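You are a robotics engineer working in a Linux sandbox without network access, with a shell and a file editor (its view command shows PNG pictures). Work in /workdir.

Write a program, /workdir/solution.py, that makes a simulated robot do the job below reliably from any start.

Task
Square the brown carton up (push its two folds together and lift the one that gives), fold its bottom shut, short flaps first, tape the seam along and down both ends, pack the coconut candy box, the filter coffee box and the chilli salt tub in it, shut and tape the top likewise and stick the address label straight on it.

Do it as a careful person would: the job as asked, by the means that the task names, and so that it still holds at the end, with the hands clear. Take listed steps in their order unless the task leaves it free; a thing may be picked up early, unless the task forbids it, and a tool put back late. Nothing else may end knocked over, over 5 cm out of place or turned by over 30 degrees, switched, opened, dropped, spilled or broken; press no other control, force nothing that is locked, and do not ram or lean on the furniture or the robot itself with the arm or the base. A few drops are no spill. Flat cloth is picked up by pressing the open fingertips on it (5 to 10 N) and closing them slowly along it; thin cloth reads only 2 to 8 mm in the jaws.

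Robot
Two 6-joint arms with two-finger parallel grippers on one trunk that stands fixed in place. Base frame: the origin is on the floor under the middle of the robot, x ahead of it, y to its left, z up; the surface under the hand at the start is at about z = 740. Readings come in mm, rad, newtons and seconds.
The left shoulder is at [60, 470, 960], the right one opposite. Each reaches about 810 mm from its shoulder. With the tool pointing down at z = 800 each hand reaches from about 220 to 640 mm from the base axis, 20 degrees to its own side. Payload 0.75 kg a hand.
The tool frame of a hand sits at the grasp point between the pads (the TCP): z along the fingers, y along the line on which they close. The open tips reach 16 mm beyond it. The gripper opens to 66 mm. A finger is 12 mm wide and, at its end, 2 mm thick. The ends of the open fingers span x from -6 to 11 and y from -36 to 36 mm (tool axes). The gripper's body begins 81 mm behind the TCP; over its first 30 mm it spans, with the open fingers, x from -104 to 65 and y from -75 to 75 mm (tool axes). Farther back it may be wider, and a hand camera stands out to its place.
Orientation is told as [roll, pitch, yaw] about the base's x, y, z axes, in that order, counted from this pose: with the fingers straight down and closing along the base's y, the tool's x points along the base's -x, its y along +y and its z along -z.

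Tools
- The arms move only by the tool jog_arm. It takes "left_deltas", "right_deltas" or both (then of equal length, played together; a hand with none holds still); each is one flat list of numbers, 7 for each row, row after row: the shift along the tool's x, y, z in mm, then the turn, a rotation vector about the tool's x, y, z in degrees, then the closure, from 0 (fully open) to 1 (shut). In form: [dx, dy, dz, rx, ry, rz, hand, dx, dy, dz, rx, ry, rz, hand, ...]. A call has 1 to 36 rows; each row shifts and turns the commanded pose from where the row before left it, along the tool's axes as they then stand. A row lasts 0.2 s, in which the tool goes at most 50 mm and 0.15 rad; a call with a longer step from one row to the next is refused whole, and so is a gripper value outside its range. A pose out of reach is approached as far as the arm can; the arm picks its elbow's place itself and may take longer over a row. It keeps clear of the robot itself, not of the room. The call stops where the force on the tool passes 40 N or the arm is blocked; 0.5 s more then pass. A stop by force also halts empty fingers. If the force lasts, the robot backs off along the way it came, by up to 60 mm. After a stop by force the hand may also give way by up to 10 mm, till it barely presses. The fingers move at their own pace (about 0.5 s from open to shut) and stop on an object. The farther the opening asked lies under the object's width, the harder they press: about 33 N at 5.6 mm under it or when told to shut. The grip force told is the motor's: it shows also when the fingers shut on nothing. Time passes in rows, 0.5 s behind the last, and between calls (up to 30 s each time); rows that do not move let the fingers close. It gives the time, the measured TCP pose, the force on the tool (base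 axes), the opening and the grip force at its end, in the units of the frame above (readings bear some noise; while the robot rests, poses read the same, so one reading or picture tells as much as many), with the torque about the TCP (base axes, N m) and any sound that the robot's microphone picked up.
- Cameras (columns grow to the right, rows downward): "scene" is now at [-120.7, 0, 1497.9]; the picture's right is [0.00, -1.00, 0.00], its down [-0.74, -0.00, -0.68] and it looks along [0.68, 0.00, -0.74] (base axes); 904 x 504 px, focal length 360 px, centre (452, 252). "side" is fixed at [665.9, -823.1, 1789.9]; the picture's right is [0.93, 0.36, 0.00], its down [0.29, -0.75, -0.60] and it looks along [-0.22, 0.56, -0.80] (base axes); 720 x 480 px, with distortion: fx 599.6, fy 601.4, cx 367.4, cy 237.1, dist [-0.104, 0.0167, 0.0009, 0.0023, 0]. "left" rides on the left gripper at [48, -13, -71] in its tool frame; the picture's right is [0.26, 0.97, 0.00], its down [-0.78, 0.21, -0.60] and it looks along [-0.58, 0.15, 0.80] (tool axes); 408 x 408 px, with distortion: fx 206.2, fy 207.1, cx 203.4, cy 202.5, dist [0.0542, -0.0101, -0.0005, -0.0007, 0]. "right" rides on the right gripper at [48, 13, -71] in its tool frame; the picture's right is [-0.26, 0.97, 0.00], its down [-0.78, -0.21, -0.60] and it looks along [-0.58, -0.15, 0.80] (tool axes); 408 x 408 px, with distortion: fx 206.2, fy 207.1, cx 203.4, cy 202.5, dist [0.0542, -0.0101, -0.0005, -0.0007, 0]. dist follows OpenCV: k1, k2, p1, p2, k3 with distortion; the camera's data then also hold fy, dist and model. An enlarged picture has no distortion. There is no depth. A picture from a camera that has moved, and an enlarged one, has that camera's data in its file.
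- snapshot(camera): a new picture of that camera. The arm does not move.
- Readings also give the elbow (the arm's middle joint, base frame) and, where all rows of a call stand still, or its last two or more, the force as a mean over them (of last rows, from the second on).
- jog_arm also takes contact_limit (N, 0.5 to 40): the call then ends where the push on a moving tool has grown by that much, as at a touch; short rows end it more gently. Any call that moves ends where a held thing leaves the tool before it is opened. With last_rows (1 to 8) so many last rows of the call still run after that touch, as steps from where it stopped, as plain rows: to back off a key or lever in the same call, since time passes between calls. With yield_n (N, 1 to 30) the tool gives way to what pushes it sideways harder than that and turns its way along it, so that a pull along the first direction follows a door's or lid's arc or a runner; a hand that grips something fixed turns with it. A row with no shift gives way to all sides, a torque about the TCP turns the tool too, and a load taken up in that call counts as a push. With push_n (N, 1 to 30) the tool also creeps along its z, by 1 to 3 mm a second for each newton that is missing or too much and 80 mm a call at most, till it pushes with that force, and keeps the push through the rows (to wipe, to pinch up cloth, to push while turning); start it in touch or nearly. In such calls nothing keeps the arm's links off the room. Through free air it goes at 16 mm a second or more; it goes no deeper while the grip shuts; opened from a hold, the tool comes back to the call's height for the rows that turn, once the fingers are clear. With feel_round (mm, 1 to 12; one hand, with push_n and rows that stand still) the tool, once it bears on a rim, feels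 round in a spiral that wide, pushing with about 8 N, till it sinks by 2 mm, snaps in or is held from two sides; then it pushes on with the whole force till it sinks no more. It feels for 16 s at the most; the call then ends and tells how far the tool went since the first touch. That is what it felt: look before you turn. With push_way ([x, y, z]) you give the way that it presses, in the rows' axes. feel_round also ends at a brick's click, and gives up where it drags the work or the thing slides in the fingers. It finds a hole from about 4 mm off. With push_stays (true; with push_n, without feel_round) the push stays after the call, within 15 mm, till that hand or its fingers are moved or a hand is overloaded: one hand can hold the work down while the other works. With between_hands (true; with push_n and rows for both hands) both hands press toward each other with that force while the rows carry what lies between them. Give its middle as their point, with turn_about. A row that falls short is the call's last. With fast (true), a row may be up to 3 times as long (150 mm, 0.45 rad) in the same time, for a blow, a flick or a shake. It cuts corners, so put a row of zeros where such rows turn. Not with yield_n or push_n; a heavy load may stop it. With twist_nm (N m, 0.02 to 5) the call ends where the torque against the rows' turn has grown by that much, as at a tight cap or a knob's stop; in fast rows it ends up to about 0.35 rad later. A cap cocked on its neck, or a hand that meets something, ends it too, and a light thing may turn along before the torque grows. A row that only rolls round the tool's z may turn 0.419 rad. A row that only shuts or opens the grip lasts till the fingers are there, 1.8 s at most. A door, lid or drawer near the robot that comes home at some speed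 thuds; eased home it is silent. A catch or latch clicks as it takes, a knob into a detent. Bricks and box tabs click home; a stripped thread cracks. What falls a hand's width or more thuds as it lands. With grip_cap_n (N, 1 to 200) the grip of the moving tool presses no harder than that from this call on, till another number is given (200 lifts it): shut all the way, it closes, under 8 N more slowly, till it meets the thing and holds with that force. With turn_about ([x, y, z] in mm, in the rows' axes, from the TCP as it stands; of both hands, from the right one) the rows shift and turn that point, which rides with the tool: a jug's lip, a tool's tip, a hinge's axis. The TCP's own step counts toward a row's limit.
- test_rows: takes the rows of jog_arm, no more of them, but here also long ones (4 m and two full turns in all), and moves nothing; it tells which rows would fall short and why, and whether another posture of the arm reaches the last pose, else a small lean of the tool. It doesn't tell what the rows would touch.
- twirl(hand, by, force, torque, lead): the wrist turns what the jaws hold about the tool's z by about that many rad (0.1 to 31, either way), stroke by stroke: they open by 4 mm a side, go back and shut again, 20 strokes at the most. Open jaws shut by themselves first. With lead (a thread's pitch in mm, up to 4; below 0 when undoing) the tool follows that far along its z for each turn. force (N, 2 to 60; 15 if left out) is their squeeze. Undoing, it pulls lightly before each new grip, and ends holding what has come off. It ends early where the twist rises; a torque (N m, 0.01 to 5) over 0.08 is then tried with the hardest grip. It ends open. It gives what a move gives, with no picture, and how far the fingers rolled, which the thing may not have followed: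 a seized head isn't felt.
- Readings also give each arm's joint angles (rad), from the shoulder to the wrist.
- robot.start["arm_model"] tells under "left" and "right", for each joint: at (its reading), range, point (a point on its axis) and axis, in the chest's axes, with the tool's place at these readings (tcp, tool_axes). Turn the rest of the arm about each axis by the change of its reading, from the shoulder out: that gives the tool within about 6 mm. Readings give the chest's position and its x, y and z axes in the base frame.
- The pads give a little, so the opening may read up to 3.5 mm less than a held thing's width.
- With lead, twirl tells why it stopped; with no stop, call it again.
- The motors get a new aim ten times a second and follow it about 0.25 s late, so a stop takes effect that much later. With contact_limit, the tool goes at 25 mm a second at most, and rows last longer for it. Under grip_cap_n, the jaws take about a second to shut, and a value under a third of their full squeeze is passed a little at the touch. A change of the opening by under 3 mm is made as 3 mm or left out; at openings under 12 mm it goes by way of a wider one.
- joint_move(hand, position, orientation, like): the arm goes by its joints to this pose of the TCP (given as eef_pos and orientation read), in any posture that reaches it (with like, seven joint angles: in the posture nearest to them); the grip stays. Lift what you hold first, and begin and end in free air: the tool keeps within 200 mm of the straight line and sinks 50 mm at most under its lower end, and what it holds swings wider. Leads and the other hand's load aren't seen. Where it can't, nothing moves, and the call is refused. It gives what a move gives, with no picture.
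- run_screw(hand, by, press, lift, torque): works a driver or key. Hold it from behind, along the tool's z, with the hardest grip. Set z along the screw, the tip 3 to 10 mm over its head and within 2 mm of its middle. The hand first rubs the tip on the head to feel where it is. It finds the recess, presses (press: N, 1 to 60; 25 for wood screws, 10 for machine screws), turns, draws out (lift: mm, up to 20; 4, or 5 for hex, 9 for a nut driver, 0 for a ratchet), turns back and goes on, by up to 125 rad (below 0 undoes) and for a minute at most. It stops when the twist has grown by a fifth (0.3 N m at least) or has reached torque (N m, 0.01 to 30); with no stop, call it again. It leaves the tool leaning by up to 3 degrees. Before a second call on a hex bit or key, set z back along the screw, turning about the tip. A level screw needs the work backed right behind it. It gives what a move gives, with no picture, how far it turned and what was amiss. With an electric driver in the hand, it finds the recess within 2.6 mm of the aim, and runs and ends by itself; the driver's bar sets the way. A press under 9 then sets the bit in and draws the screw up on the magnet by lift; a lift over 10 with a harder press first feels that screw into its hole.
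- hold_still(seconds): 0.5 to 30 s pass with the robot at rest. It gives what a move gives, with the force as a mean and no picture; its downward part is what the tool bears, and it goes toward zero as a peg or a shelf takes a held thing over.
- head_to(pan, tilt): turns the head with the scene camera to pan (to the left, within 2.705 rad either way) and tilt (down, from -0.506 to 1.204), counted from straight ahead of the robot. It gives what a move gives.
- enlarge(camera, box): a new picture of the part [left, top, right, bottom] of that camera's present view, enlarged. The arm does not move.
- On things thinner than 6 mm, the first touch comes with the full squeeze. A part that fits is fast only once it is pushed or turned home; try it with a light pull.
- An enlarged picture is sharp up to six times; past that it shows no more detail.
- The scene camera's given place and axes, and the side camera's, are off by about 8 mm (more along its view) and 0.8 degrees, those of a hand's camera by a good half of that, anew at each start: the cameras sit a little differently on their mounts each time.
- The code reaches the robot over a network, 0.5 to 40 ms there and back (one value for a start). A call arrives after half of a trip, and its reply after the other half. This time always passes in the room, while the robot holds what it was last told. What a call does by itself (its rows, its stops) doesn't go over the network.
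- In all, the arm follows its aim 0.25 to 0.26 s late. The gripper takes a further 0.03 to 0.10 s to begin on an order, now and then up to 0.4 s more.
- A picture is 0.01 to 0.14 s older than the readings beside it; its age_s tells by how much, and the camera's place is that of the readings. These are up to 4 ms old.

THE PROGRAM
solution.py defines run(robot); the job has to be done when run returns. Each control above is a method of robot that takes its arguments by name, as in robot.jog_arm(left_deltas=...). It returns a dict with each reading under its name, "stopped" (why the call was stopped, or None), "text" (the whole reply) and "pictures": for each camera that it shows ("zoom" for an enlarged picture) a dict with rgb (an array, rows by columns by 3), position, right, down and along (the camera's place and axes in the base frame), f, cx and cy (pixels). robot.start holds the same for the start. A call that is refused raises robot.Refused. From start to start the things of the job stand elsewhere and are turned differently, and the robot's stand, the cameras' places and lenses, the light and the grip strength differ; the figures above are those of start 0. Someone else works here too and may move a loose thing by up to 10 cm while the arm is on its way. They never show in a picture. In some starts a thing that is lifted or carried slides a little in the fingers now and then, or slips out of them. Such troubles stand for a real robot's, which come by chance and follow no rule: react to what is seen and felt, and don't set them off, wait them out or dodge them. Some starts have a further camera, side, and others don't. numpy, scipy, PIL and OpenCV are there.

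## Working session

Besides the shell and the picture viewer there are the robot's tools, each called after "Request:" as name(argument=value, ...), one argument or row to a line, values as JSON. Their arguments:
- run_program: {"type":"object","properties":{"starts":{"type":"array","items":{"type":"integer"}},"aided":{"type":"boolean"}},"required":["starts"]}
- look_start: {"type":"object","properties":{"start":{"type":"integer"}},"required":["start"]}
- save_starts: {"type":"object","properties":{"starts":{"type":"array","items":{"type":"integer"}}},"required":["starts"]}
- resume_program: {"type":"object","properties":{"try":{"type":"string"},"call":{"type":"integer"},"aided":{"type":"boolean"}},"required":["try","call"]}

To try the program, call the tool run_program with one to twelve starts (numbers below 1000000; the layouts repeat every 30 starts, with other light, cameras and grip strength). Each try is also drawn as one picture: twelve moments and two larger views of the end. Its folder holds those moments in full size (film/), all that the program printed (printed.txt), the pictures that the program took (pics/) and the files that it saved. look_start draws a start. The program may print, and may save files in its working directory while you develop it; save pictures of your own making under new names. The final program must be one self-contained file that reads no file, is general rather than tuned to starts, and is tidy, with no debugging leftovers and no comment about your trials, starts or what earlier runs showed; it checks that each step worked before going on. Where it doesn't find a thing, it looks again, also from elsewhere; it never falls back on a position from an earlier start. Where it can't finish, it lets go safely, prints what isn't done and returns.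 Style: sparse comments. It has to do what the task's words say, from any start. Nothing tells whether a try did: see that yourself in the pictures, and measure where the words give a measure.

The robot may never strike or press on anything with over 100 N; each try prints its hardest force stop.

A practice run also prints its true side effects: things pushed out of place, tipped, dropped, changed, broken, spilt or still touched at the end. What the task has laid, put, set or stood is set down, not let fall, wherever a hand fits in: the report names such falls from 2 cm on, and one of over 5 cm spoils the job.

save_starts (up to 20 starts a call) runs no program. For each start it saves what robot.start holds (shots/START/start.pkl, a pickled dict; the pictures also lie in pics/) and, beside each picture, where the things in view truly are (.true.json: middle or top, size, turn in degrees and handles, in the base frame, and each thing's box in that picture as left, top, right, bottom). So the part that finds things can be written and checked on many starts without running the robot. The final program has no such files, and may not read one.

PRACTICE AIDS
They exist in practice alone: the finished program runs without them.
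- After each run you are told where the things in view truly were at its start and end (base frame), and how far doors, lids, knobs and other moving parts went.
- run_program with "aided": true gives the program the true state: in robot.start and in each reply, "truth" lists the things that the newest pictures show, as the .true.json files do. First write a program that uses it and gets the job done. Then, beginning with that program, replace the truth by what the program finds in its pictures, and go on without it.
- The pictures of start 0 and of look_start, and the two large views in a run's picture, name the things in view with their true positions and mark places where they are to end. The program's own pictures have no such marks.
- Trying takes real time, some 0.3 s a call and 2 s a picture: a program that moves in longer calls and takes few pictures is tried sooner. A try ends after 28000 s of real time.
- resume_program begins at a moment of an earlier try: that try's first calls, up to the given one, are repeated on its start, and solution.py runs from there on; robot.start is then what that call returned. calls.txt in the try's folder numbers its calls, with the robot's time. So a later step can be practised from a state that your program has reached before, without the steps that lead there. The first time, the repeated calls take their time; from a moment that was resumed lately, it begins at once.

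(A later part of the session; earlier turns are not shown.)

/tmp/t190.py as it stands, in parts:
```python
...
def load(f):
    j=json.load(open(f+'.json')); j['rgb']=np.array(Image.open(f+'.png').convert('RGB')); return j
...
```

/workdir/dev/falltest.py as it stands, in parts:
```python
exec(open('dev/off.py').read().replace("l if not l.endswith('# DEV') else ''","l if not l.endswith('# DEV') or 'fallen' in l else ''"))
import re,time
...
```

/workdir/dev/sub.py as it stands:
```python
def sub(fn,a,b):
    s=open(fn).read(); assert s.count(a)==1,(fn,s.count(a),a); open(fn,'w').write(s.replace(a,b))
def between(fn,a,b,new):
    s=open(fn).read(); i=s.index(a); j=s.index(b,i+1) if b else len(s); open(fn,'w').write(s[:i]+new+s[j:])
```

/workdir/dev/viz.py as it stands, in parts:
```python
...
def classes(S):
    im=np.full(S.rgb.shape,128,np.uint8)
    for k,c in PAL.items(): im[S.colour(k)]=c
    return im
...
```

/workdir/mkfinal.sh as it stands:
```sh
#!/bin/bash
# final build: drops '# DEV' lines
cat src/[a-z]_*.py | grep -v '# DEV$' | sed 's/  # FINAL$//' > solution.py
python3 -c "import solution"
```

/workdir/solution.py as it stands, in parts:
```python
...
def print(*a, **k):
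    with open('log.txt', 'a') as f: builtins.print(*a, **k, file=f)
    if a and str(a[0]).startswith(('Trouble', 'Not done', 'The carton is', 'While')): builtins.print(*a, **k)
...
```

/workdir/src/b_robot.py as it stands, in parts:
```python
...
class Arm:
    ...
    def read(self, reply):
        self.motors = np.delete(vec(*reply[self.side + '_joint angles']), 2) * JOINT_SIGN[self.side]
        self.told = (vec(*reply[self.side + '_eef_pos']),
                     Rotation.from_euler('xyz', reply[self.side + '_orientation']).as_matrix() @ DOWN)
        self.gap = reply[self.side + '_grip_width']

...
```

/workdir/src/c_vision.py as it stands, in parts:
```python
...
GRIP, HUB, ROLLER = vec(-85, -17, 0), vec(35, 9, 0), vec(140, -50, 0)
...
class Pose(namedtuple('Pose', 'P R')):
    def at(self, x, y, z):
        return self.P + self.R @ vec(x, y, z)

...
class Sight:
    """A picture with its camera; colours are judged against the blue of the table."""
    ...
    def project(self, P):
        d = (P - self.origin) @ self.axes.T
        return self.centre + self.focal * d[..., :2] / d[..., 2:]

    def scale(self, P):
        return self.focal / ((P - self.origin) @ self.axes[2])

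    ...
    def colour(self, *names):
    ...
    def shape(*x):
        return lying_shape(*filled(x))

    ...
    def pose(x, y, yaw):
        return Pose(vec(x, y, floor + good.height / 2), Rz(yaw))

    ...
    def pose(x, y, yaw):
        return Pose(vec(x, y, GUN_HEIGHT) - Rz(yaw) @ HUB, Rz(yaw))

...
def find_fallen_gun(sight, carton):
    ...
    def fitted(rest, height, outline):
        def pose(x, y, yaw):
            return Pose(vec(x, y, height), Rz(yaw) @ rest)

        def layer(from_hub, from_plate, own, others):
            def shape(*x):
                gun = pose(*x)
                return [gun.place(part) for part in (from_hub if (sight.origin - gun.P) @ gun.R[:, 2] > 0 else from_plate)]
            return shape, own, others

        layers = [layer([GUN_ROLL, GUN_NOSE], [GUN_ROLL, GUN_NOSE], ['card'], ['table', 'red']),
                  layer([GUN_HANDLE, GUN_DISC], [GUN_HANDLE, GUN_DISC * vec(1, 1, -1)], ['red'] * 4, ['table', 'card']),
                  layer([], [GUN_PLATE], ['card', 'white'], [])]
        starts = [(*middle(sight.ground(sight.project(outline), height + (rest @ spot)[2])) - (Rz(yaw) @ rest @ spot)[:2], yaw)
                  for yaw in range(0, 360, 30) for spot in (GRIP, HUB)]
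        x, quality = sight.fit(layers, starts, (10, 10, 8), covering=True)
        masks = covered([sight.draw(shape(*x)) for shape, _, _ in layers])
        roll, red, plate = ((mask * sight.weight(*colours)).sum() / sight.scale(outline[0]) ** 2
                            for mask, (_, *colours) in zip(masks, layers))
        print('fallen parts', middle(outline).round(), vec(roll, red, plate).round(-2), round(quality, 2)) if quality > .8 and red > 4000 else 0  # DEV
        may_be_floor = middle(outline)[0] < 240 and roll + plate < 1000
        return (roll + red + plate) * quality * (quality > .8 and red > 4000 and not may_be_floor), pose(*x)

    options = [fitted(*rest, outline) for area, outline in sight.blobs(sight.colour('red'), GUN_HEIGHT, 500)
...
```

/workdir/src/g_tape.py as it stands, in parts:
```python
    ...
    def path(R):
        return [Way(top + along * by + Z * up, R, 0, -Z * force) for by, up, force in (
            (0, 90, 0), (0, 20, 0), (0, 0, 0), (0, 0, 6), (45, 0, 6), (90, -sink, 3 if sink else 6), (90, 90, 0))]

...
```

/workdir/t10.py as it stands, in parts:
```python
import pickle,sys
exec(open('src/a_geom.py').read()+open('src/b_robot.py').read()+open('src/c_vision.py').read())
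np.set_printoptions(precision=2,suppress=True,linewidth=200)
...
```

```bash
cd /workdir
for s in 2 7 13 20 26 29; do echo == $s; grep -E "DROP|TRUE|HAND|gun room|Trouble|back \[|lay " runs/106_start$s/log.txt | cut -c1-130 | head -34; done
```

```text
== 2
gun room 15 1 [0 0 1]
DROP at [365 -274 937]
back [10.69 12.33 0] -1.25
Trouble taping the bottom: the tape does not cover the seam and both ends.
gun room 15 1 [0 0 1]
back [-3.542 1.25 0] -1.25
== 7
gun room 15 1 [0 0 1]
DROP at [363 -360 905]
Trouble taping the bottom: the tape gun has slipped out of the fingers.
TRUE 296 none [504.9 -514.4 766]
HAND (110, -110) (array([-6, -7, 0]), 1)
HAND (-10, -190) the tape gun is not seen
gun room 15 1 [0 0 -1]
back [-10.58 -1.551 0] 0.5
gun room 15 1 [0 0 1]
back [0.9125 1.276 0] -1.0
== 13
gun room 15 1 [0 0 1]
DROP at [359 -340 869]
Trouble taping the bottom: the tape gun has slipped out of the fingers.
TRUE 306 [363 -449 827] yaw -87 up [-0.75 -0.66 0] seen (array([-6, 0, 0]), 0)
HAND (110, -110) the tape gun is not seen
HAND (-10, -190) (array([-5, 2, 0]), 0)
gun room 0 1 [-0.7 -0.7 0]
TRUE 326 [456 -445 827] yaw -81 up [-0.74 -0.67 0] seen (array([139, -80, -136]), 165)
HAND (110, -110) (array([-5, 1, 0]), 0)
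HAND (-10, -190) (array([-8, 0, 0]), 0)
gun room 15 1 [0 0 -1]
Trouble taping the bottom: the handle of the tape gun is not in the fingers.
TRUE 359 [456 -445 827] yaw -81 up [-0.74 -0.67 0] seen (array([-5, 1, 0]), 0)
HAND (110, -110) (array([-5, 0, 0]), 1)
HAND (-10, -190) (array([-7, 1, 0]), 1)
gun room 0 1 [-0.7 -0.7 0]
TRUE 383 [362 -482 769] yaw -27 up [0 0 1] seen (array([32, 64, 0]), 31)
HAND (110, -110) (array([42, 73, 0]), 37)
HAND (-10, -190) (array([-5, 4, 0]), 1)
gun room -18 1 [0 0 1]
Trouble taping the bottom: the handle of the tape gun is not in the fingers.
TRUE 416 [362 -482 769] yaw -27 up [0 0 1] seen (array([40, 70, 0]), 36)
HAND (110, -110) (array([40, 71, 0]), 36)
HAND (-10, -190) (array([-5, 4, 0]), 1)
gun room -18 1 [0 0 1]
Trouble taping the bottom: the handle of the tape gun is not in the fingers.
TRUE 449 [362 -482 769] yaw -27 up [0 0 1] seen (array([-5, 4, 0]), 1)
HAND (110, -110) (array([38, 68, 0]), 35)
HAND (-10, -190) (array([-5, 4, 0]), 1)
gun room 0 1 [0 0 1]
back [0.6536 2.456 0] -0.75
gun room 15 1 [0 0 1]
back [4.813 4.037 0] -0.4999999999999858
== 20
gun room 15 1 [0 0 1]
DROP at [355 -359 905]
Trouble taping the bottom: the tape gun has slipped out of the fingers.
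TRUE 300 none [420.4 -503 766]
HAND (110, -110) (array([3, 0, 0]), 2)
HAND (-10, -190) (array([-3, -5, 0]), 0)
gun room 15 1 [0 0 -1]
back [-15.44 -2.445 0] -0.5
gun room 15 1 [0 0 1]
back [-0.6066 0.6008 0] -0.7499999999999858
== 26
gun room 15 1 [0 0 1]
DROP at [366 -330 869]
back [13.98 1.066 0] -1.0
== 29
gun room 15 1 [0 0 1]
DROP at [363 -332 869]
back [37.23 10.15 0] 0.0
Trouble taping the bottom: the tape gun is not back in its place.
TRUE 318 [540 -487 769] yaw 17 up [0 0 1] seen (array([-5, 3, 0]), 0)
HAND (110, -110) (array([-1, 3, 0]), 0)
HAND (-10, -190) (array([-3, 1, 0]), 0)
gun room 15 1 [0 0 1]
back [-3.127 -2.78 0] -0.75
```

```bash
cd /workdir && python3 dev/falltest.py 106 | cut -c1-140 | head -30; cat > /tmp/t2.py <<'E'
exec(open('dev/off.py').read().replace("l if not l.endswith('# DEV') else ''","l if not l.endswith('# DEV') or 'fallen' in l else ''"))
from PIL import Image
pic,err,tc,P,R=pickle.load(open(f'runs/106_start13/fallen326.pkl','rb')); s=Sight(pic,err,tc)
s.colour('red'); cl=np.zeros_like(s.rgb)
for k,c in dict(red=(255,0,0),card=(200,150,50),table=(0,0,255),white=(255,255,255)).items(): cl[s.classes[k]]=c
hs=sorted(glob.glob('runs/106_start13/hand*.png'))
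Image.fromarray(np.vstack([np.hstack([cv2.resize(s.rgb,(600,336)),cv2.resize(cl,(600,336))]),np.hstack([cv2.resize(np.array(Image.open(h)),(300,300)) for h in hs[4:8]])])).save('v/m.png')
E
python3 /tmp/t2.py; grep -B14 "TRUE 326" runs/106_start13/log.txt | cut -c1-120
```

```text
fallen parts [ 469. -491.] [ 5200. 18300.   800.] 0.94
fallen parts [ 338. -451.] [ 4200. 14400.   500.] 0.94
fallen [ 0.  0.  0. 23.  0.  0.  0.  0. 18.  0.]
      106_start13/fallen306.pkl 827.0 [-0.7 -0.7  0. ] [-5. -0. -0.] [-4. -1.  0.] 1 5s
fallen parts [ 577. -487.] [ 3000. 14900.     0.] 0.88
fallen parts [ 577. -487.] [ 3000. 13600.  6900.] 0.92
fallen parts [ 577. -487.] [ 4600. 17700.   500.] 0.94
fallen parts [ 577. -487.] [  500. 14800.  7500.] 0.91
fallen parts [ 435. -449.] [ 2300. 11700.     0.] 0.88
fallen parts [ 435. -449.] [ 2300. 10500.  5500.] 0.91
fallen parts [ 435. -449.] [ 3500. 13700.   500.] 0.94
fallen parts [ 435. -449.] [  300. 11600.  5800.] 0.91
fallen [16. 21.  0. 21. 21. 12. 17.  0. 17. 16.]
  BAD 106_start13/fallen326.pkl 827.0 [-0.7 -0.7  0. ] [ 139.  -80. -136.] [246.  18. -29.] 165 5s
fallen parts [ 413. -506.] [ 7200. 31200.     0.] 0.94
fallen parts [ 281. -460.] [ 6200. 27000.     0.] 0.94
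fallen [36.  0.  0.  0.  0. 31.  0.  0.  0.  0.]
      106_start13/fallen383.pkl 769.0 [-0.  0.  1.] [-2.  0.  0.] [-2.  1. -0.] 0 4s
fallen parts [ 456. -522.] [ 4600. 30700.     0.] 0.93
fallen parts [ 456. -522.] [ 2000. 17300.  2400.] 0.82
fallen parts [ 592. -483.] [ 5100. 34600.     0.] 0.93
fallen parts [ 592. -483.] [ 2300. 19400.  2700.] 0.82
fallen parts [ 592. -483.] [ 1500. 10300.  1200.] 0.81
fallen [33. 18.  0.  0.  0. 37. 20.  0. 11.  0.]
      106_start29/fallen318.pkl 769.0 [-0.  0.  1.] [-5.  3.  0.] [-5.  2. -0.] 0 4s
fallen parts [372 -402] [0 1.79e+04 0] 1.0
fallen parts [372 -402] [5800 2.66e+04 0] 0.97
fallen [13 13 18 31 0]
HAND (-10, -190) (array([-5, 2, 0]), 0)
gun room 0 1 [-0.7 -0.7 0]
fallen parts [577 -487] [3000 1.49e+04 0] 0.88
fallen parts [577 -487] [3000 1.36e+04 6800] 0.92
fallen parts [577 -487] [4500 1.76e+04 700] 0.94
fallen parts [577 -487] [500 1.47e+04 7500] 0.91
fallen parts [434 -449] [2400 1.15e+04 0] 0.88
fallen parts [434 -449] [2400 1.04e+04 5400] 0.92
fallen parts [434 -449] [3500 1.37e+04 500] 0.94
fallen parts [434 -449] [300 1.16e+04 5900] 0.91
fallen [16 22 0 21 21 12 17 0 17 16]
TRUE 326 [456 -445 827] yaw -81 up [-0.74 -0.67 0] seen (array([139, -80, -136]), 165)
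```

View /workdir/v/m.png

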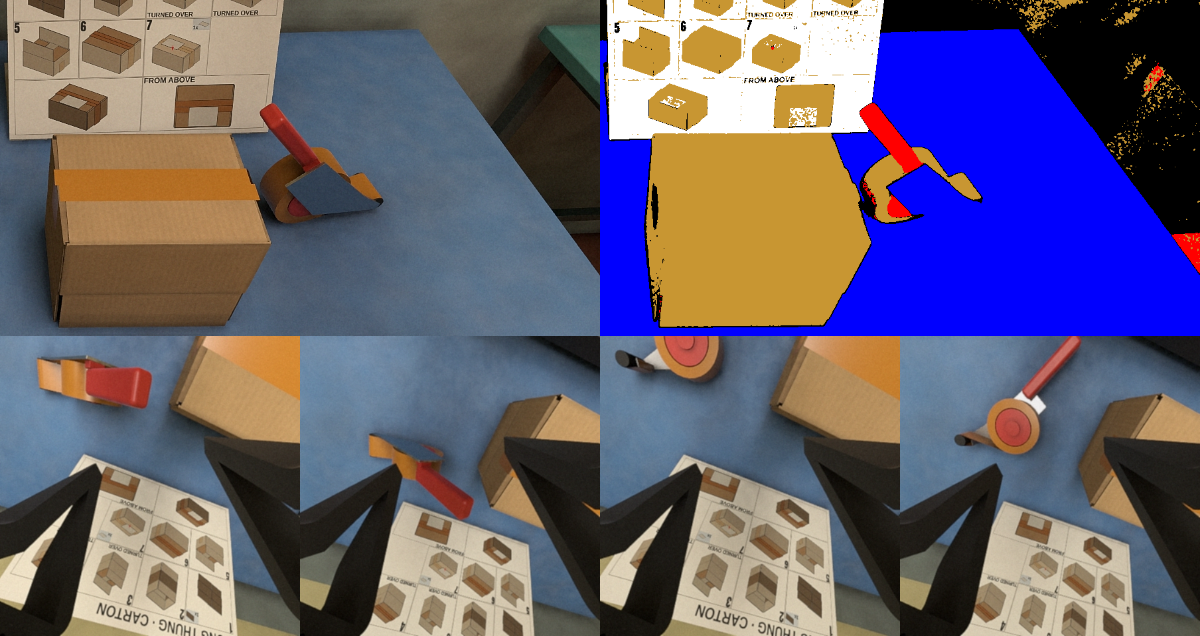

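```bash
cd /workdir && python3 - <<'E'
import sys; sys.path.insert(0,'dev')
from sub import *
sub('src/c_vision.py',"""        return (roll + red + plate) * quality * (quality > .8 and red > 4000 and not may_be_floor), pose(*x)
""","""        sure = quality > .8 and red > 4000 and sight.shows(pose(*x).at(*GRIP)) and not may_be_floor
        return (roll + red + plate / 2) * quality * sure, pose(*x)
""")
sub('src/c_vision.py',"""    def scale(self, P):
""","""    def shows(self, P):
        u = self.project(P)
        return (u > 0).all() and (u < self.rgb.shape[1::-1]).all()

    def scale(self, P):
""")
E
(python3 dev/falltest.py 091 104 106 > /tmp/f1.txt 2>&1 &); python3 dev/falltest.py 093 094 105 > /tmp/f2.txt 2>&1; sleep 5; cat /tmp/f1.txt /tmp/f2.txt | grep -c pkl;  cat /tmp/f1.txt /tmp/f2.txt | grep BAD | cut -c1-130
```

```text
58
  BAD 091_start60/fallen72.pkl 798.0 [ 0.3 -0.9  0. ] [  7. -11. -11.] [  6. -10.  -8.] 2 3s
  BAD 091_start60/fallen129.pkl 827.0 [-0.9  0.4 -0. ] [ -6. -11.   1.] [-6. -5. -3.] 179 5s
  BAD 091_start65/fallen111.pkl 992.0 [-0.9  0.4 -0. ] none 2s
  BAD 091_start72/fallen94.pkl 777.0 [-0.1 -0.   1. ] [ 13.   0. -13.] [11.  0. -6.] 3 5s
  BAD 091_start72/fallen168.pkl 785.0 [ 0.5 -0.8  0.2] [-1.  2. 22.] [ 6. -4. -3.] 16 5s
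  BAD 091_start72/fallen177.pkl 789.0 [ 0.5 -0.8  0.4] [ 7.  9. 11.] [ -2. -12.  -5.] 32 5s
  BAD 091_start72/fallen199.pkl 789.0 [0.1 0.8 0.6] [6. 9. 7.] [-15.  -9.  -6.] 141 5s
  BAD 091_start72/fallen214.pkl 788.0 [ 0.4 -0.7  0.7] [6. 8. 5.] [-17. -10.  -1.] 47 4s
  BAD 104_start21/fallen318.pkl 786.0 [ 0.5 -0.9 -0. ] [-5.  7. -2.] [-5.  5.  5.] 180 7s
  BAD 094_start10/fallen288.pkl 799.0 [-0.3 -0.2 -0.9] [-21.   1.   7.] [-184. -115.    2.] 154 11s
  BAD 094_start2/fallen322.pkl 767.0 [ 0.1 -0.  -1. ] [-13.  13.   7.] [-6. 72. -0.] 179 5s
  BAD 094_start8/fallen288.pkl 785.0 [ 0.4 -0.9  0. ] [-3. 13. 12.] [3. 5. 1.] 7 7s
  BAD 094_start8/fallen399.pkl 761.0 [ 0.9  0.3 -0.3] none 3s
  BAD 105_start12/fallen286.pkl 769.0 [-0. -0.  1.] none 2s
  BAD 105_start21/fallen285.pkl 767.0 [ 0.1 -0.  -1. ] none 2s
  BAD 105_start21/fallen311.pkl 767.0 [ 0.1  0.1 -1. ] none 5s
```

```bash
cd /workdir && ./mkfinal.sh && wc -l solution.py && awk 'length>130' solution.py; grep -n "DEV\|truth\|pickle\|open(" solution.py; grep -n "#" solution.py | grep -v "# ------" | head; python3 - <<'E'
import ast,re,collections
s=open('solution.py').read(); t=ast.parse(s)
names=collections.Counter(re.findall(r'[A-Za-z_]\w*',s))
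defs=[n.name for n in ast.walk(t) if isinstance(n,(ast.FunctionDef,ast.ClassDef))]+[n.id for n in ast.walk(t) if isinstance(n,ast.Name) and isinstance(n.ctx,ast.Store)]
print('once:',[d for d in set(defs) if names[d]<2])
import builtins
known=set(defs)|set(dir(builtins))|{a.arg for n in ast.walk(t) if isinstance(n,ast.arguments) for a in n.args+n.kwonlyargs+[x for x in (n.vararg,n.kwarg) if x]}|{(a.asname or a.name) for n in ast.walk(t) if isinstance(n,(ast.Import,ast.ImportFrom)) for a in n.names}|{n.name for n in ast.walk(t) if isinstance(n,ast.ExceptHandler)}
print('undefined:',{n.id for n in ast.walk(t) if isinstance(n,ast.Name)}-known)
E
cp solution.py keep/sol_107.py; cp -r src keep/src_107
```

```text
2158 solution.py
1809:# The right end stays empty, for the short flap there is bent far in.
once: ['run']
undefined: set()
```

Request:
run_program(
  starts=[194,195,196,197,198,199,200,201,202,203,204,205],
)

```text
start 194: the program ran to its end; ended at 893 s after 589 calls; force stops 0; side effects: none; picture: runs/107_start194/film.png
truly, at the start (base frame, mm): brown carton middle [400.0, -70.0, 742.0], turned -90.0 degrees; coconut candy box middle [340.0, 151.0, 757.0], turned -47.0 degrees; brown carton inside top [355.0, -70.0, 823.0], turned -90.0 degrees; filter coffee box middle [300.0, 336.0, 760.0], turned 100.0 degrees; chilli salt tub middle [428.0, 280.0, 763.0], turned 5.0 degrees; address label middle [505.0, 210.0, 815.0], turned -90.0 degrees; brown carton left bottom flap middle [313.0, -40.0, 748.0], turned to 0.0 degrees (shut 90.0, open 0.0); brown carton front bottom flap middle [309.0, -70.0, 742.0], turned to 0.0 degrees (shut 90.0, open 0.0); brown carton left wall middle [400.0, -40.0, 748.0], turned to 2.0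 degrees (shut 90.0, open 0.0); label feeder middle [531.0, 210.0, 777.0], turned -90.0 degrees; brown carton back bottom flap middle [309.0, -230.0, 751.0], turned to 0.0 degrees (shut 90.0, open 0.0); brown carton back wall middle [400.0, -230.0, 751.0], turned to 178.0 degrees (shut 90.0, open 0.0); brown carton left top flap middle [487.0, -40.0, 748.0], turned to 0.0 degrees (shut 90.0, open 0.0); brown carton right bottom flap middle [313.0, -260.0, 745.0], turned to -0.0 degrees (shut 90.0, open 0.0); brown carton front top flap middle [491.0, -70.0, 742.0], turned to 0.0 degrees (shut 90.0, open 0.0); brown carton right wall middle [400.0, -260.0, 745.0], turned to 2.0 degrees (shut 90.0, open 0.0)
truly, at the end (base frame, mm): brown carton middle [439.0, -217.0, 792.0], turned -92.0 degrees; coconut candy box middle [372.0, -155.0, 764.0], turned 1.0 degrees; brown carton inside top [357.0, -214.0, 748.0], turned -92.0 degrees; filter coffee box middle [389.0, -221.0, 765.0], turned 178.0 degrees; chilli salt tub middle [309.0, -217.0, 766.0], turned 62.0 degrees; address label middle [317.0, -214.0, 845.0], turned 179.0 degrees; brown carton right top flap middle [355.0, -285.0, 839.0], turned to 90.0 degrees (shut 90.0, open 0.0); brown carton front top flap middle [398.0, -216.0, 843.0], turned to 90.3 degrees (shut 90.0, open 0.0); brown carton back top flap middle [316.0, -213.0, 843.0], turned to 90.3 degrees (shut 90.0, open 0.0); brown carton right wall middle [353.0, -326.0, 792.0], turned to 90.0 degrees (shut 90.0, open 0.0); red tape gun middle [414.0, -483.0, 769.0], turned 10.0 degrees
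truly, parts that move: brown carton left bottom flap turns from 90 (shut) to 0 (open) degrees: 0 at the start, 0 to 106.1 on the way, 89.7 at the end; brown carton front bottom flap turns from 90 (shut) to 0 (open) degrees: 0 at the start, 0 to 90.3 on the way, 90 at the end; brown carton left wall turns from 90 (shut) to 0 (open) degrees: 2 at the start, 2 to 135 on the way, 90 at the end; brown carton back bottom flap turns from 90 (shut) to 0 (open) degrees: 0 at the start, 0 to 90.6 on the way, 90 at the end; brown carton back wall turns from 90 (shut) to 0 (open) degrees: 178 at the start, 45 to 178 on the way, 90 at the end; brown carton left top flap turns from 90 (shut) to 0 (open) degrees: 0 at the start, 0 to 105.6 on the way, 90 at the end; brown carton right bottom flap turns from 90 (shut) to 0 (open) degrees: -0 at the start, -0 to 157.3 on the way, 89.7 at the end; brown carton front top flap turns from 90 (shut) to 0 (open) degrees: 0 at the start, -0.8 to 90.4 on the way, 90.3 at the end
Trouble packing the goods: the coconut candy box has been moved.
Trouble packing the goods: the coconut candy box has been moved.
The carton is packed, taped and labelled.

start 195: the program ran to its end; ended at 857 s after 560 calls; force stops 0; side effects: none; picture: runs/107_start195/film.png
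truly, at the start (base frame, mm): brown carton middle [453.0, -127.0, 742.0], turned -95.0 degrees; coconut candy box middle [371.0, 88.0, 757.0], turned -156.0 degrees; brown carton inside top [409.0, -123.0, 823.0], turned -95.0 degrees; filter coffee box middle [424.0, 221.0, 760.0], turned -11.0 degrees; chilli salt tub middle [514.0, 58.0, 763.0], turned 10.0 degrees; address label middle [622.0, 110.0, 815.0], turned -91.0 degrees; brown carton back bottom flap middle [350.0, -279.0, 751.0], turned to 0.0 degrees (shut 90.0, open 0.0); brown carton back wall middle [441.0, -286.0, 751.0], turned to 178.0 degrees (shut 90.0, open 0.0); brown carton right bottom flap middle [351.0, -309.0, 745.0], turned to -0.0 degrees (shut 90.0, open 0.0); brown carton right wall middle [438.0, -316.0, 745.0], turned to 2.0 degrees (shut 90.0, open 0.0); brown carton front bottom flap middle [362.0, -120.0, 742.0], turned to 0.0 degrees (shut 90.0, open 0.0); brown carton left bottom flap middle [369.0, -90.0, 748.0], turned to 0.0 degrees (shut 90.0, open 0.0); brown carton left wall middle [456.0, -97.0, 748.0], turned to 2.0 degrees (shut 90.0, open 0.0); brown carton back top flap middle [532.0, -293.0, 751.0], turned to 0.0 degrees (shut 90.0, open 0.0); brown carton front top flap middle [544.0, -134.0, 742.0], turned to 0.0 degrees (shut 90.0, open 0.0); brown carton left top flap middle [543.0, -104.0, 748.0], turned to 0.0 degrees (shut 90.0, open 0.0)
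truly, at the end (base frame, mm): brown carton middle [441.0, -210.0, 792.0], turned -89.0 degrees; coconut candy box middle [375.0, -159.0, 764.0], turned -180.0 degrees; brown carton inside top [359.0, -211.0, 748.0], turned -89.0 degrees; filter coffee box middle [394.0, -220.0, 765.0], turned 0.0 degrees; chilli salt tub middle [306.0, -216.0, 768.0], turned -171.0 degrees; address label middle [319.0, -210.0, 845.0], turned -180.0 degrees; brown carton right top flap middle [361.0, -280.0, 838.0], turned to 91.9 degrees (shut 90.0, open 0.0); brown carton front top flap middle [400.0, -211.0, 843.0], turned to 90.2 degrees (shut 90.0, open 0.0); brown carton back top flap middle [318.0, -207.0, 843.0], turned to 90.3 degrees (shut 90.0, open 0.0); brown carton right wall middle [360.0, -321.0, 792.0], turned to 91.6 degrees (shut 90.0, open 0.0); brown carton left top flap middle [357.0, -138.0, 839.0], turned to 90.0 degrees (shut 90.0, open 0.0); red tape gun middle [487.0, -471.0, 769.0], turned 7.0 degrees
truly, parts that move: brown carton back bottom flap turns from 90 (shut) to 0 (open) degrees: 0 at the start, 0 to 90.8 on the way, 90 at the end; brown carton back wall turns from 90 (shut) to 0 (open) degrees: 178 at the start, 45 to 178 on the way, 88.4 at the end; brown carton right bottom flap turns from 90 (shut) to 0 (open) degrees: -0 at the start, -0 to 156.7 on the way, 89.7 at the end; brown carton right wall turns from 90 (shut) to 0 (open) degrees: 2 at the start, 2 to 135 on the way, 91.6 at the end; brown carton front bottom flap turns from 90 (shut) to 0 (open) degrees: 0 at the start, 0 to 90.3 on the way, 90 at the end; brown carton left bottom flap turns from 90 (shut) to 0 (open) degrees: 0 at the start, 0 to 105.9 on the way, 89.7 at the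 end; brown carton left wall turns from 90 (shut) to 0 (open) degrees: 2 at the start, 2 to 135 on the way, 91.6 at the end; brown carton back top flap turns from 90 (shut) to 0 (open) degrees: 0 at the start, -0.6 to 90.4 on the way, 90.3 at the end
The carton is packed, taped and labelled.

start 196: the program ran to its end; ended at 966 s after 642 calls; force stops 0; side effects: none; picture: runs/107_start196/film.png
truly, at the start (base frame, mm): brown carton middle [450.0, -120.0, 742.0], turned -90.0 degrees; coconut candy box middle [414.0, 209.0, 757.0], turned 0.0 degrees; brown carton inside top [405.0, -120.0, 823.0], turned -90.0 degrees; filter coffee box middle [431.0, 281.0, 760.0], turned 179.0 degrees; chilli salt tub middle [314.0, 302.0, 763.0], turned 32.0 degrees; address label middle [555.0, 160.0, 815.0], turned -90.0 degrees; brown carton left bottom flap middle [363.0, -90.0, 748.0], turned to 0.0 degrees (shut 90.0, open 0.0); brown carton front bottom flap middle [359.0, -120.0, 742.0], turned to 0.0 degrees (shut 90.0, open 0.0); brown carton left wall middle [450.0, -90.0, 748.0], turned to 2.0 degrees (shut 90.0, open 0.0); brown carton left top flap middle [537.0, -90.0, 748.0], turned to 0.0 degrees (shut 90.0, open 0.0); brown carton back bottom flap middle [359.0, -280.0, 751.0], turned to 0.0 degrees (shut 90.0, open 0.0); brown carton front top flap middle [541.0, -120.0, 742.0], turned to 0.0 degrees (shut 90.0, open 0.0); label feeder middle [581.0, 160.0, 777.0], turned -90.0 degrees; brown carton back wall middle [450.0, -280.0, 751.0], turned to 178.0 degrees (shut 90.0, open 0.0); brown carton right bottom flap middle [363.0, -310.0, 745.0], turned to -0.0 degrees (shut 90.0, open 0.0); brown carton right wall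 middle [450.0, -310.0, 745.0], turned to 2.0 degrees (shut 90.0, open 0.0)
truly, at the end (base frame, mm): brown carton middle [437.0, -203.0, 792.0], turned -94.0 degrees; coconut candy box middle [376.0, -140.0, 764.0], turned 0.0 degrees; brown carton inside top [356.0, -198.0, 748.0], turned -94.0 degrees; filter coffee box middle [389.0, -207.0, 765.0], turned 177.0 degrees; chilli salt tub middle [307.0, -201.0, 768.0], turned -152.0 degrees; address label middle [317.0, -193.0, 845.0], turned 176.0 degrees; brown carton right top flap middle [352.0, -268.0, 839.0], turned to 90.7 degrees (shut 90.0, open 0.0); brown carton front top flap middle [397.0, -201.0, 843.0], turned to 90.2 degrees (shut 90.0, open 0.0); brown carton back top flap middle [315.0, -194.0, 843.0], turned to 90.3 degrees (shut 90.0, open 0.0); brown carton right wall middle [348.0, -309.0, 792.0], turned to 90.5 degrees (shut 90.0, open 0.0)
truly, parts that move: brown carton left bottom flap turns from 90 (shut) to 0 (open) degrees: 0 at the start, 0 to 106.2 on the way, 89.7 at the end; brown carton front bottom flap turns from 90 (shut) to 0 (open) degrees: 0 at the start, -0.6 to 90.4 on the way, 90 at the end; brown carton left wall turns from 90 (shut) to 0 (open) degrees: 2 at the start, 2 to 135 on the way, 90.5 at the end; brown carton left top flap turns from 90 (shut) to 0 (open) degrees: 0 at the start, 0 to 105.5 on the way, 90 at the end; brown carton back bottom flap turns from 90 (shut) to 0 (open) degrees: 0 at the start, 0 to 90.7 on the way, 90 at the end; brown carton front top flap turns from 90 (shut) to 0 (open) degrees: 0 at the start, -1.1 to 90.4 on the way, 90.2 at the end; brown carton back wall turns from 90 (shut) to 0 (open) degrees: 178 at the start, 45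 to 178 on the way, 89.5 at the end; brown carton right bottom flap turns from 90 (shut) to 0 (open) degrees: -0 at the start, -0 to 156.5 on the way, 89.7 at the end
Trouble folding the bottom shut: the far long flap did not go down.
The carton is packed, taped and labelled.

start 197: the program ran to its end; ended at 841 s after 540 calls; force stops 0; side effects: none; picture: runs/107_start197/film.png
truly, at the start (base frame, mm): brown carton middle [408.0, -176.0, 742.0], turned -78.0 degrees; coconut candy box middle [555.0, 61.0, 757.0], turned -11.0 degrees; brown carton inside top [365.0, -186.0, 823.0], turned -78.0 degrees; filter coffee box middle [400.0, 81.0, 760.0], turned 79.0 degrees; chilli salt tub middle [388.0, 233.0, 763.0], turned 100.0 degrees; address label middle [572.0, 192.0, 815.0], turned -102.0 degrees; brown carton left bottom flap middle [316.0, -165.0, 748.0], turned to 0.0 degrees (shut 90.0, open 0.0); brown carton front bottom flap middle [319.0, -195.0, 742.0], turned to 0.0 degrees (shut 90.0, open 0.0); brown carton left wall middle [402.0, -147.0, 748.0], turned to 2.0 degrees (shut 90.0, open 0.0); brown carton left top flap middle [488.0, -129.0, 748.0], turned to 0.0 degrees (shut 90.0, open 0.0); brown carton back bottom flap middle [352.0, -352.0, 751.0], turned to 0.0 degrees (shut 90.0, open 0.0); brown carton front top flap middle [498.0, -157.0, 742.0], turned to 0.0 degrees (shut 90.0, open 0.0); brown carton back wall middle [441.0, -333.0, 751.0], turned to 178.0 degrees (shut 90.0, open 0.0); brown carton back top flap middle [531.0, -314.0, 751.0], turned to 0.0 degrees (shut 90.0, open 0.0); label feeder middle [598.0, 187.0, 777.0], turned -102.0 degrees
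truly, at the end (base frame, mm): brown carton middle [446.0, -220.0, 792.0], turned -91.0 degrees; coconut candy box middle [381.0, -163.0, 764.0], turned -2.0 degrees; brown carton inside top [365.0, -218.0, 748.0], turned -91.0 degrees; filter coffee box middle [399.0, -227.0, 765.0], turned -2.0 degrees; chilli salt tub middle [315.0, -221.0, 768.0], turned -51.0 degrees; address label middle [326.0, -216.0, 845.0], turned 179.0 degrees; brown carton right top flap middle [364.0, -287.0, 838.0], turned to 92.0 degrees (shut 90.0, open 0.0); brown carton front top flap middle [406.0, -219.0, 843.0], turned to 90.3 degrees (shut 90.0, open 0.0); brown carton back top flap middle [324.0, -213.0, 843.0], turned to 90.3 degrees (shut 90.0, open 0.0); brown carton right wall middle [362.0, -328.0, 792.0], turned to 91.4 degrees (shut 90.0, open 0.0); brown carton left top flap middle [365.0, -145.0, 839.0], turned to 90.0 degrees (shut 90.0, open 0.0)
truly, parts that move: brown carton left bottom flap turns from 90 (shut) to 0 (open) degrees: 0 at the start, 0 to 108.8 on the way, 89.7 at the end; brown carton front bottom flap turns from 90 (shut) to 0 (open) degrees: 0 at the start, -1.2 to 90.3 on the way, 90 at the end; brown carton left wall turns from 90 (shut) to 0 (open) degrees: 2 at the start, 2 to 135 on the way, 91.4 at the end; brown carton left top flap turns from 90 (shut) to 0 (open) degrees: 0 at the start, 0 to 106.2 on the way, 90 at the end; brown carton back bottom flap turns from 90 (shut) to 0 (open) degrees: 0 at the start, -1 to 90.9 on the way, 90 at the end; brown carton front top flap turns from 90 (shut) to 0 (open) degrees: 0 at the start, -1.9 to 90.4 on the way, 90.3 at the end; brown carton back wall turns from 90 (shut) to 0 (open) degrees: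 178 at the start, 45 to 178 on the way, 88.6 at the end; brown carton back top flap turns from 90 (shut) to 0 (open) degrees: 0 at the start, 0 to 90.3 on the way, 90.3 at the end
The carton is packed, taped and labelled.

start 198: the program ran to its end; ended at 865 s after 556 calls; force stops 0; side effects: none; picture: runs/107_start198/film.png
truly, at the start (base frame, mm): brown carton middle [450.0, -20.0, 742.0], turned -90.0 degrees; coconut candy box middle [326.0, 271.0, 757.0], turned -58.0 degrees; brown carton inside top [405.0, -20.0, 823.0], turned -90.0 degrees; filter coffee box middle [436.0, 320.0, 760.0], turned 79.0 degrees; chilli salt tub middle [445.0, 226.0, 763.0], turned -90.0 degrees; address label middle [555.0, 260.0, 815.0], turned -90.0 degrees; brown carton left bottom flap middle [363.0, 10.0, 748.0], turned to 0.0 degrees (shut 90.0, open 0.0); brown carton front bottom flap middle [359.0, -20.0, 742.0], turned to 0.0 degrees (shut 90.0, open 0.0); brown carton left wall middle [450.0, 10.0, 748.0], turned to 2.0 degrees (shut 90.0, open 0.0); brown carton back bottom flap middle [359.0, -180.0, 751.0], turned to 0.0 degrees (shut 90.0, open 0.0); brown carton back wall middle [450.0, -180.0, 751.0], turned to 178.0 degrees (shut 90.0, open 0.0); brown carton right bottom flap middle [363.0, -210.0, 745.0], turned to -0.0 degrees (shut 90.0, open 0.0); brown carton left top flap middle [537.0, 10.0, 748.0], turned to 0.0 degrees (shut 90.0, open 0.0); brown carton front top flap middle [541.0, -20.0, 742.0], turned to 0.0 degrees (shut 90.0, open 0.0); brown carton right wall middle [450.0, -210.0, 745.0], turned to 2.0 degrees (shut 90.0, open 0.0); label feeder middle [581.0, 260.0, 777.0], turned -90.0 degrees
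truly, at the end (base frame, mm): brown carton middle [438.0, -210.0, 792.0], turned -93.0 degrees; coconut candy box middle [373.0, -151.0, 764.0], turned -1.0 degrees; brown carton inside top [356.0, -205.0, 748.0], turned -93.0 degrees; filter coffee box middle [390.0, -214.0, 765.0], turned -2.0 degrees; chilli salt tub middle [307.0, -208.0, 768.0], turned 86.0 degrees; address label middle [319.0, -203.0, 845.0], turned 177.0 degrees; brown carton right top flap middle [353.0, -275.0, 838.0], turned to 91.7 degrees (shut 90.0, open 0.0); brown carton front top flap middle [397.0, -208.0, 843.0], turned to 90.3 degrees (shut 90.0, open 0.0); brown carton back top flap middle [315.0, -201.0, 843.0], turned to 90.3 degrees (shut 90.0, open 0.0); brown carton right wall middle [350.0, -316.0, 792.0], turned to 90.8 degrees (shut 90.0, open 0.0); red tape gun middle [471.0, -436.0, 769.0], turned 9.0 degrees; brown carton left top flap middle [359.0, -133.0, 839.0], turned to 90.0 degrees (shut 90.0, open 0.0)
truly, parts that move: brown carton left bottom flap turns from 90 (shut) to 0 (open) degrees: 0 at the start, 0 to 107.9 on the way, 89.7 at the end; brown carton front bottom flap turns from 90 (shut) to 0 (open) degrees: 0 at the start, 0 to 90.3 on the way, 90 at the end; brown carton left wall turns from 90 (shut) to 0 (open) degrees: 2 at the start, 2 to 135 on the way, 90.8 at the end; brown carton back bottom flap turns from 90 (shut) to 0 (open) degrees: 0 at the start, 0 to 90.5 on the way, 90 at the end; brown carton back wall turns from 90 (shut) to 0 (open) degrees: 178 at the start, 45 to 178 on the way, 89.2 at the end; brown carton right bottom flap turns from 90 (shut) to 0 (open) degrees: -0 at the start, -0 to 159.1 on the way, 89.7 at the end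; brown carton left top flap turns from 90 (shut) to 0 (open) degrees: 0 at the start, 0 to 106.4 on the way, 90 at the end; brown carton front top flap turns from 90 (shut) to 0 (open) degrees: 0 at the start, -0.8 to 90.4 on the way, 90.3 at the end
The carton is packed, taped and labelled.

start 199: the program ran to its end; ended at 772 s after 518 calls; force stops 0; side effects: none; picture: runs/107_start199/film.png
truly, at the start (base frame, mm): brown carton middle [357.0, -113.0, 742.0], turned -100.0 degrees; coconut candy box middle [553.0, 45.0, 757.0], turned -179.0 degrees; brown carton inside top [313.0, -106.0, 823.0], turned -100.0 degrees; filter coffee box middle [340.0, 293.0, 760.0], turned -140.0 degrees; chilli salt tub middle [398.0, 83.0, 763.0], turned -168.0 degrees; address label middle [559.0, 162.0, 815.0], turned -78.0 degrees; label feeder middle [585.0, 167.0, 777.0], turned -78.0 degrees; brown carton left wall middle [362.0, -83.0, 748.0], turned to 2.0 degrees (shut 90.0, open 0.0); brown carton left bottom flap middle [276.0, -69.0, 748.0], turned to 0.0 degrees (shut 90.0, open 0.0); brown carton front bottom flap middle [267.0, -98.0, 742.0], turned to 0.0 degrees (shut 90.0, open 0.0); brown carton back wall middle [330.0, -271.0, 751.0], turned to 178.0 degrees (shut 90.0, open 0.0); brown carton left top flap middle [448.0, -98.0, 748.0], turned to 0.0 degrees (shut 90.0, open 0.0); brown carton back bottom flap middle [240.0, -255.0, 751.0], turned to 0.0 degrees (shut 90.0, open 0.0); brown carton front top flap middle [447.0, -128.0, 742.0], turned to 0.0 degrees (shut 90.0, open 0.0); brown carton right wall middle [325.0, -301.0, 745.0], turned to 2.0 degrees (shut 90.0, open 0.0); brown carton back top flap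 middle [420.0, -286.0, 751.0], turned to 0.0 degrees (shut 90.0, open 0.0)
truly, at the end (base frame, mm): brown carton middle [448.0, -228.0, 792.0], turned -93.0 degrees; coconut candy box middle [378.0, -167.0, 764.0], turned 177.0 degrees; brown carton inside top [366.0, -224.0, 748.0], turned -93.0 degrees; filter coffee box middle [398.0, -262.0, 767.0], turned 180.0 degrees; chilli salt tub middle [314.0, -229.0, 768.0], turned -17.0 degrees; address label middle [559.0, 162.0, 815.0], turned -78.0 degrees; brown carton right top flap middle [362.0, -297.0, 848.0], turned to 78.0 degrees (shut 90.0, open 0.0); brown carton back top flap middle [285.0, -222.0, 884.0], turned to 0.6 degrees (shut 90.0, open 0.0); brown carton front top flap middle [448.0, -228.0, 884.0], turned to -0.5 degrees (shut 90.0, open 0.0); brown carton right wall middle [361.0, -337.0, 792.0], turned to 89.0 degrees (shut 90.0, open 0.0); red tape gun middle [427.0, -512.0, 769.0], turned 12.0 degrees; brown carton left top flap middle [370.0, -149.0, 859.0], turned to 61.3 degrees (shut 90.0, open 0.0); brown carton back wall middle [284.0, -222.0, 792.0], turned to 91.0 degrees (shut 90.0, open 0.0); brown carton right bottom flap middle [362.0, -296.0, 745.0], turned to 89.7 degrees (shut 90.0, open 0.0)
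truly, parts that move: brown carton left wall turns from 90 (shut) to 0 (open) degrees: 2 at the start, 2 to 135 on the way, 89 at the end; brown carton left bottom flap turns from 90 (shut) to 0 (open) degrees: 0 at the start, 0 to 104.9 on the way, 89.7 at the end; brown carton front bottom flap turns from 90 (shut) to 0 (open) degrees: 0 at the start, 0 to 90.3 on the way, 90 at the end; brown carton back wall turns from 90 (shut) to 0 (open) degrees: 178 at the start, 45 to 178 on the way, 91 at the end; brown carton left top flap turns from 90 (shut) to 0 (open) degrees: 0 at the start, 0 to 103.9 on the way, 61.3 at the end; brown carton back bottom flap turns from 90 (shut) to 0 (open) degrees: 0 at the start, 0 to 90.4 on the way, 90 at the end; brown carton front top flap turns from 90 (shut) to 0 (open) degrees: 0 at the start, -2.2 to 1.1 on the way, -0.5 at the end; brown carton right wall turns from 90 (shut) to 0 (open) degrees: 2 at the start, 2 to 135 on the way, 89 at the end
Trouble folding the top shut: the short flap did not crease.
Trouble folding the top shut: the short flap did not crease.
Trouble folding the top shut: the short flap did not crease.
Trouble folding the top shut: the short flap did not crease.
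Not done: folding the top shut, taping the top, sticking the label on.

start 200: the program ran to its end; ended at 876 s after 566 calls; force stops 0; side effects: none; picture: runs/107_start200/film.png
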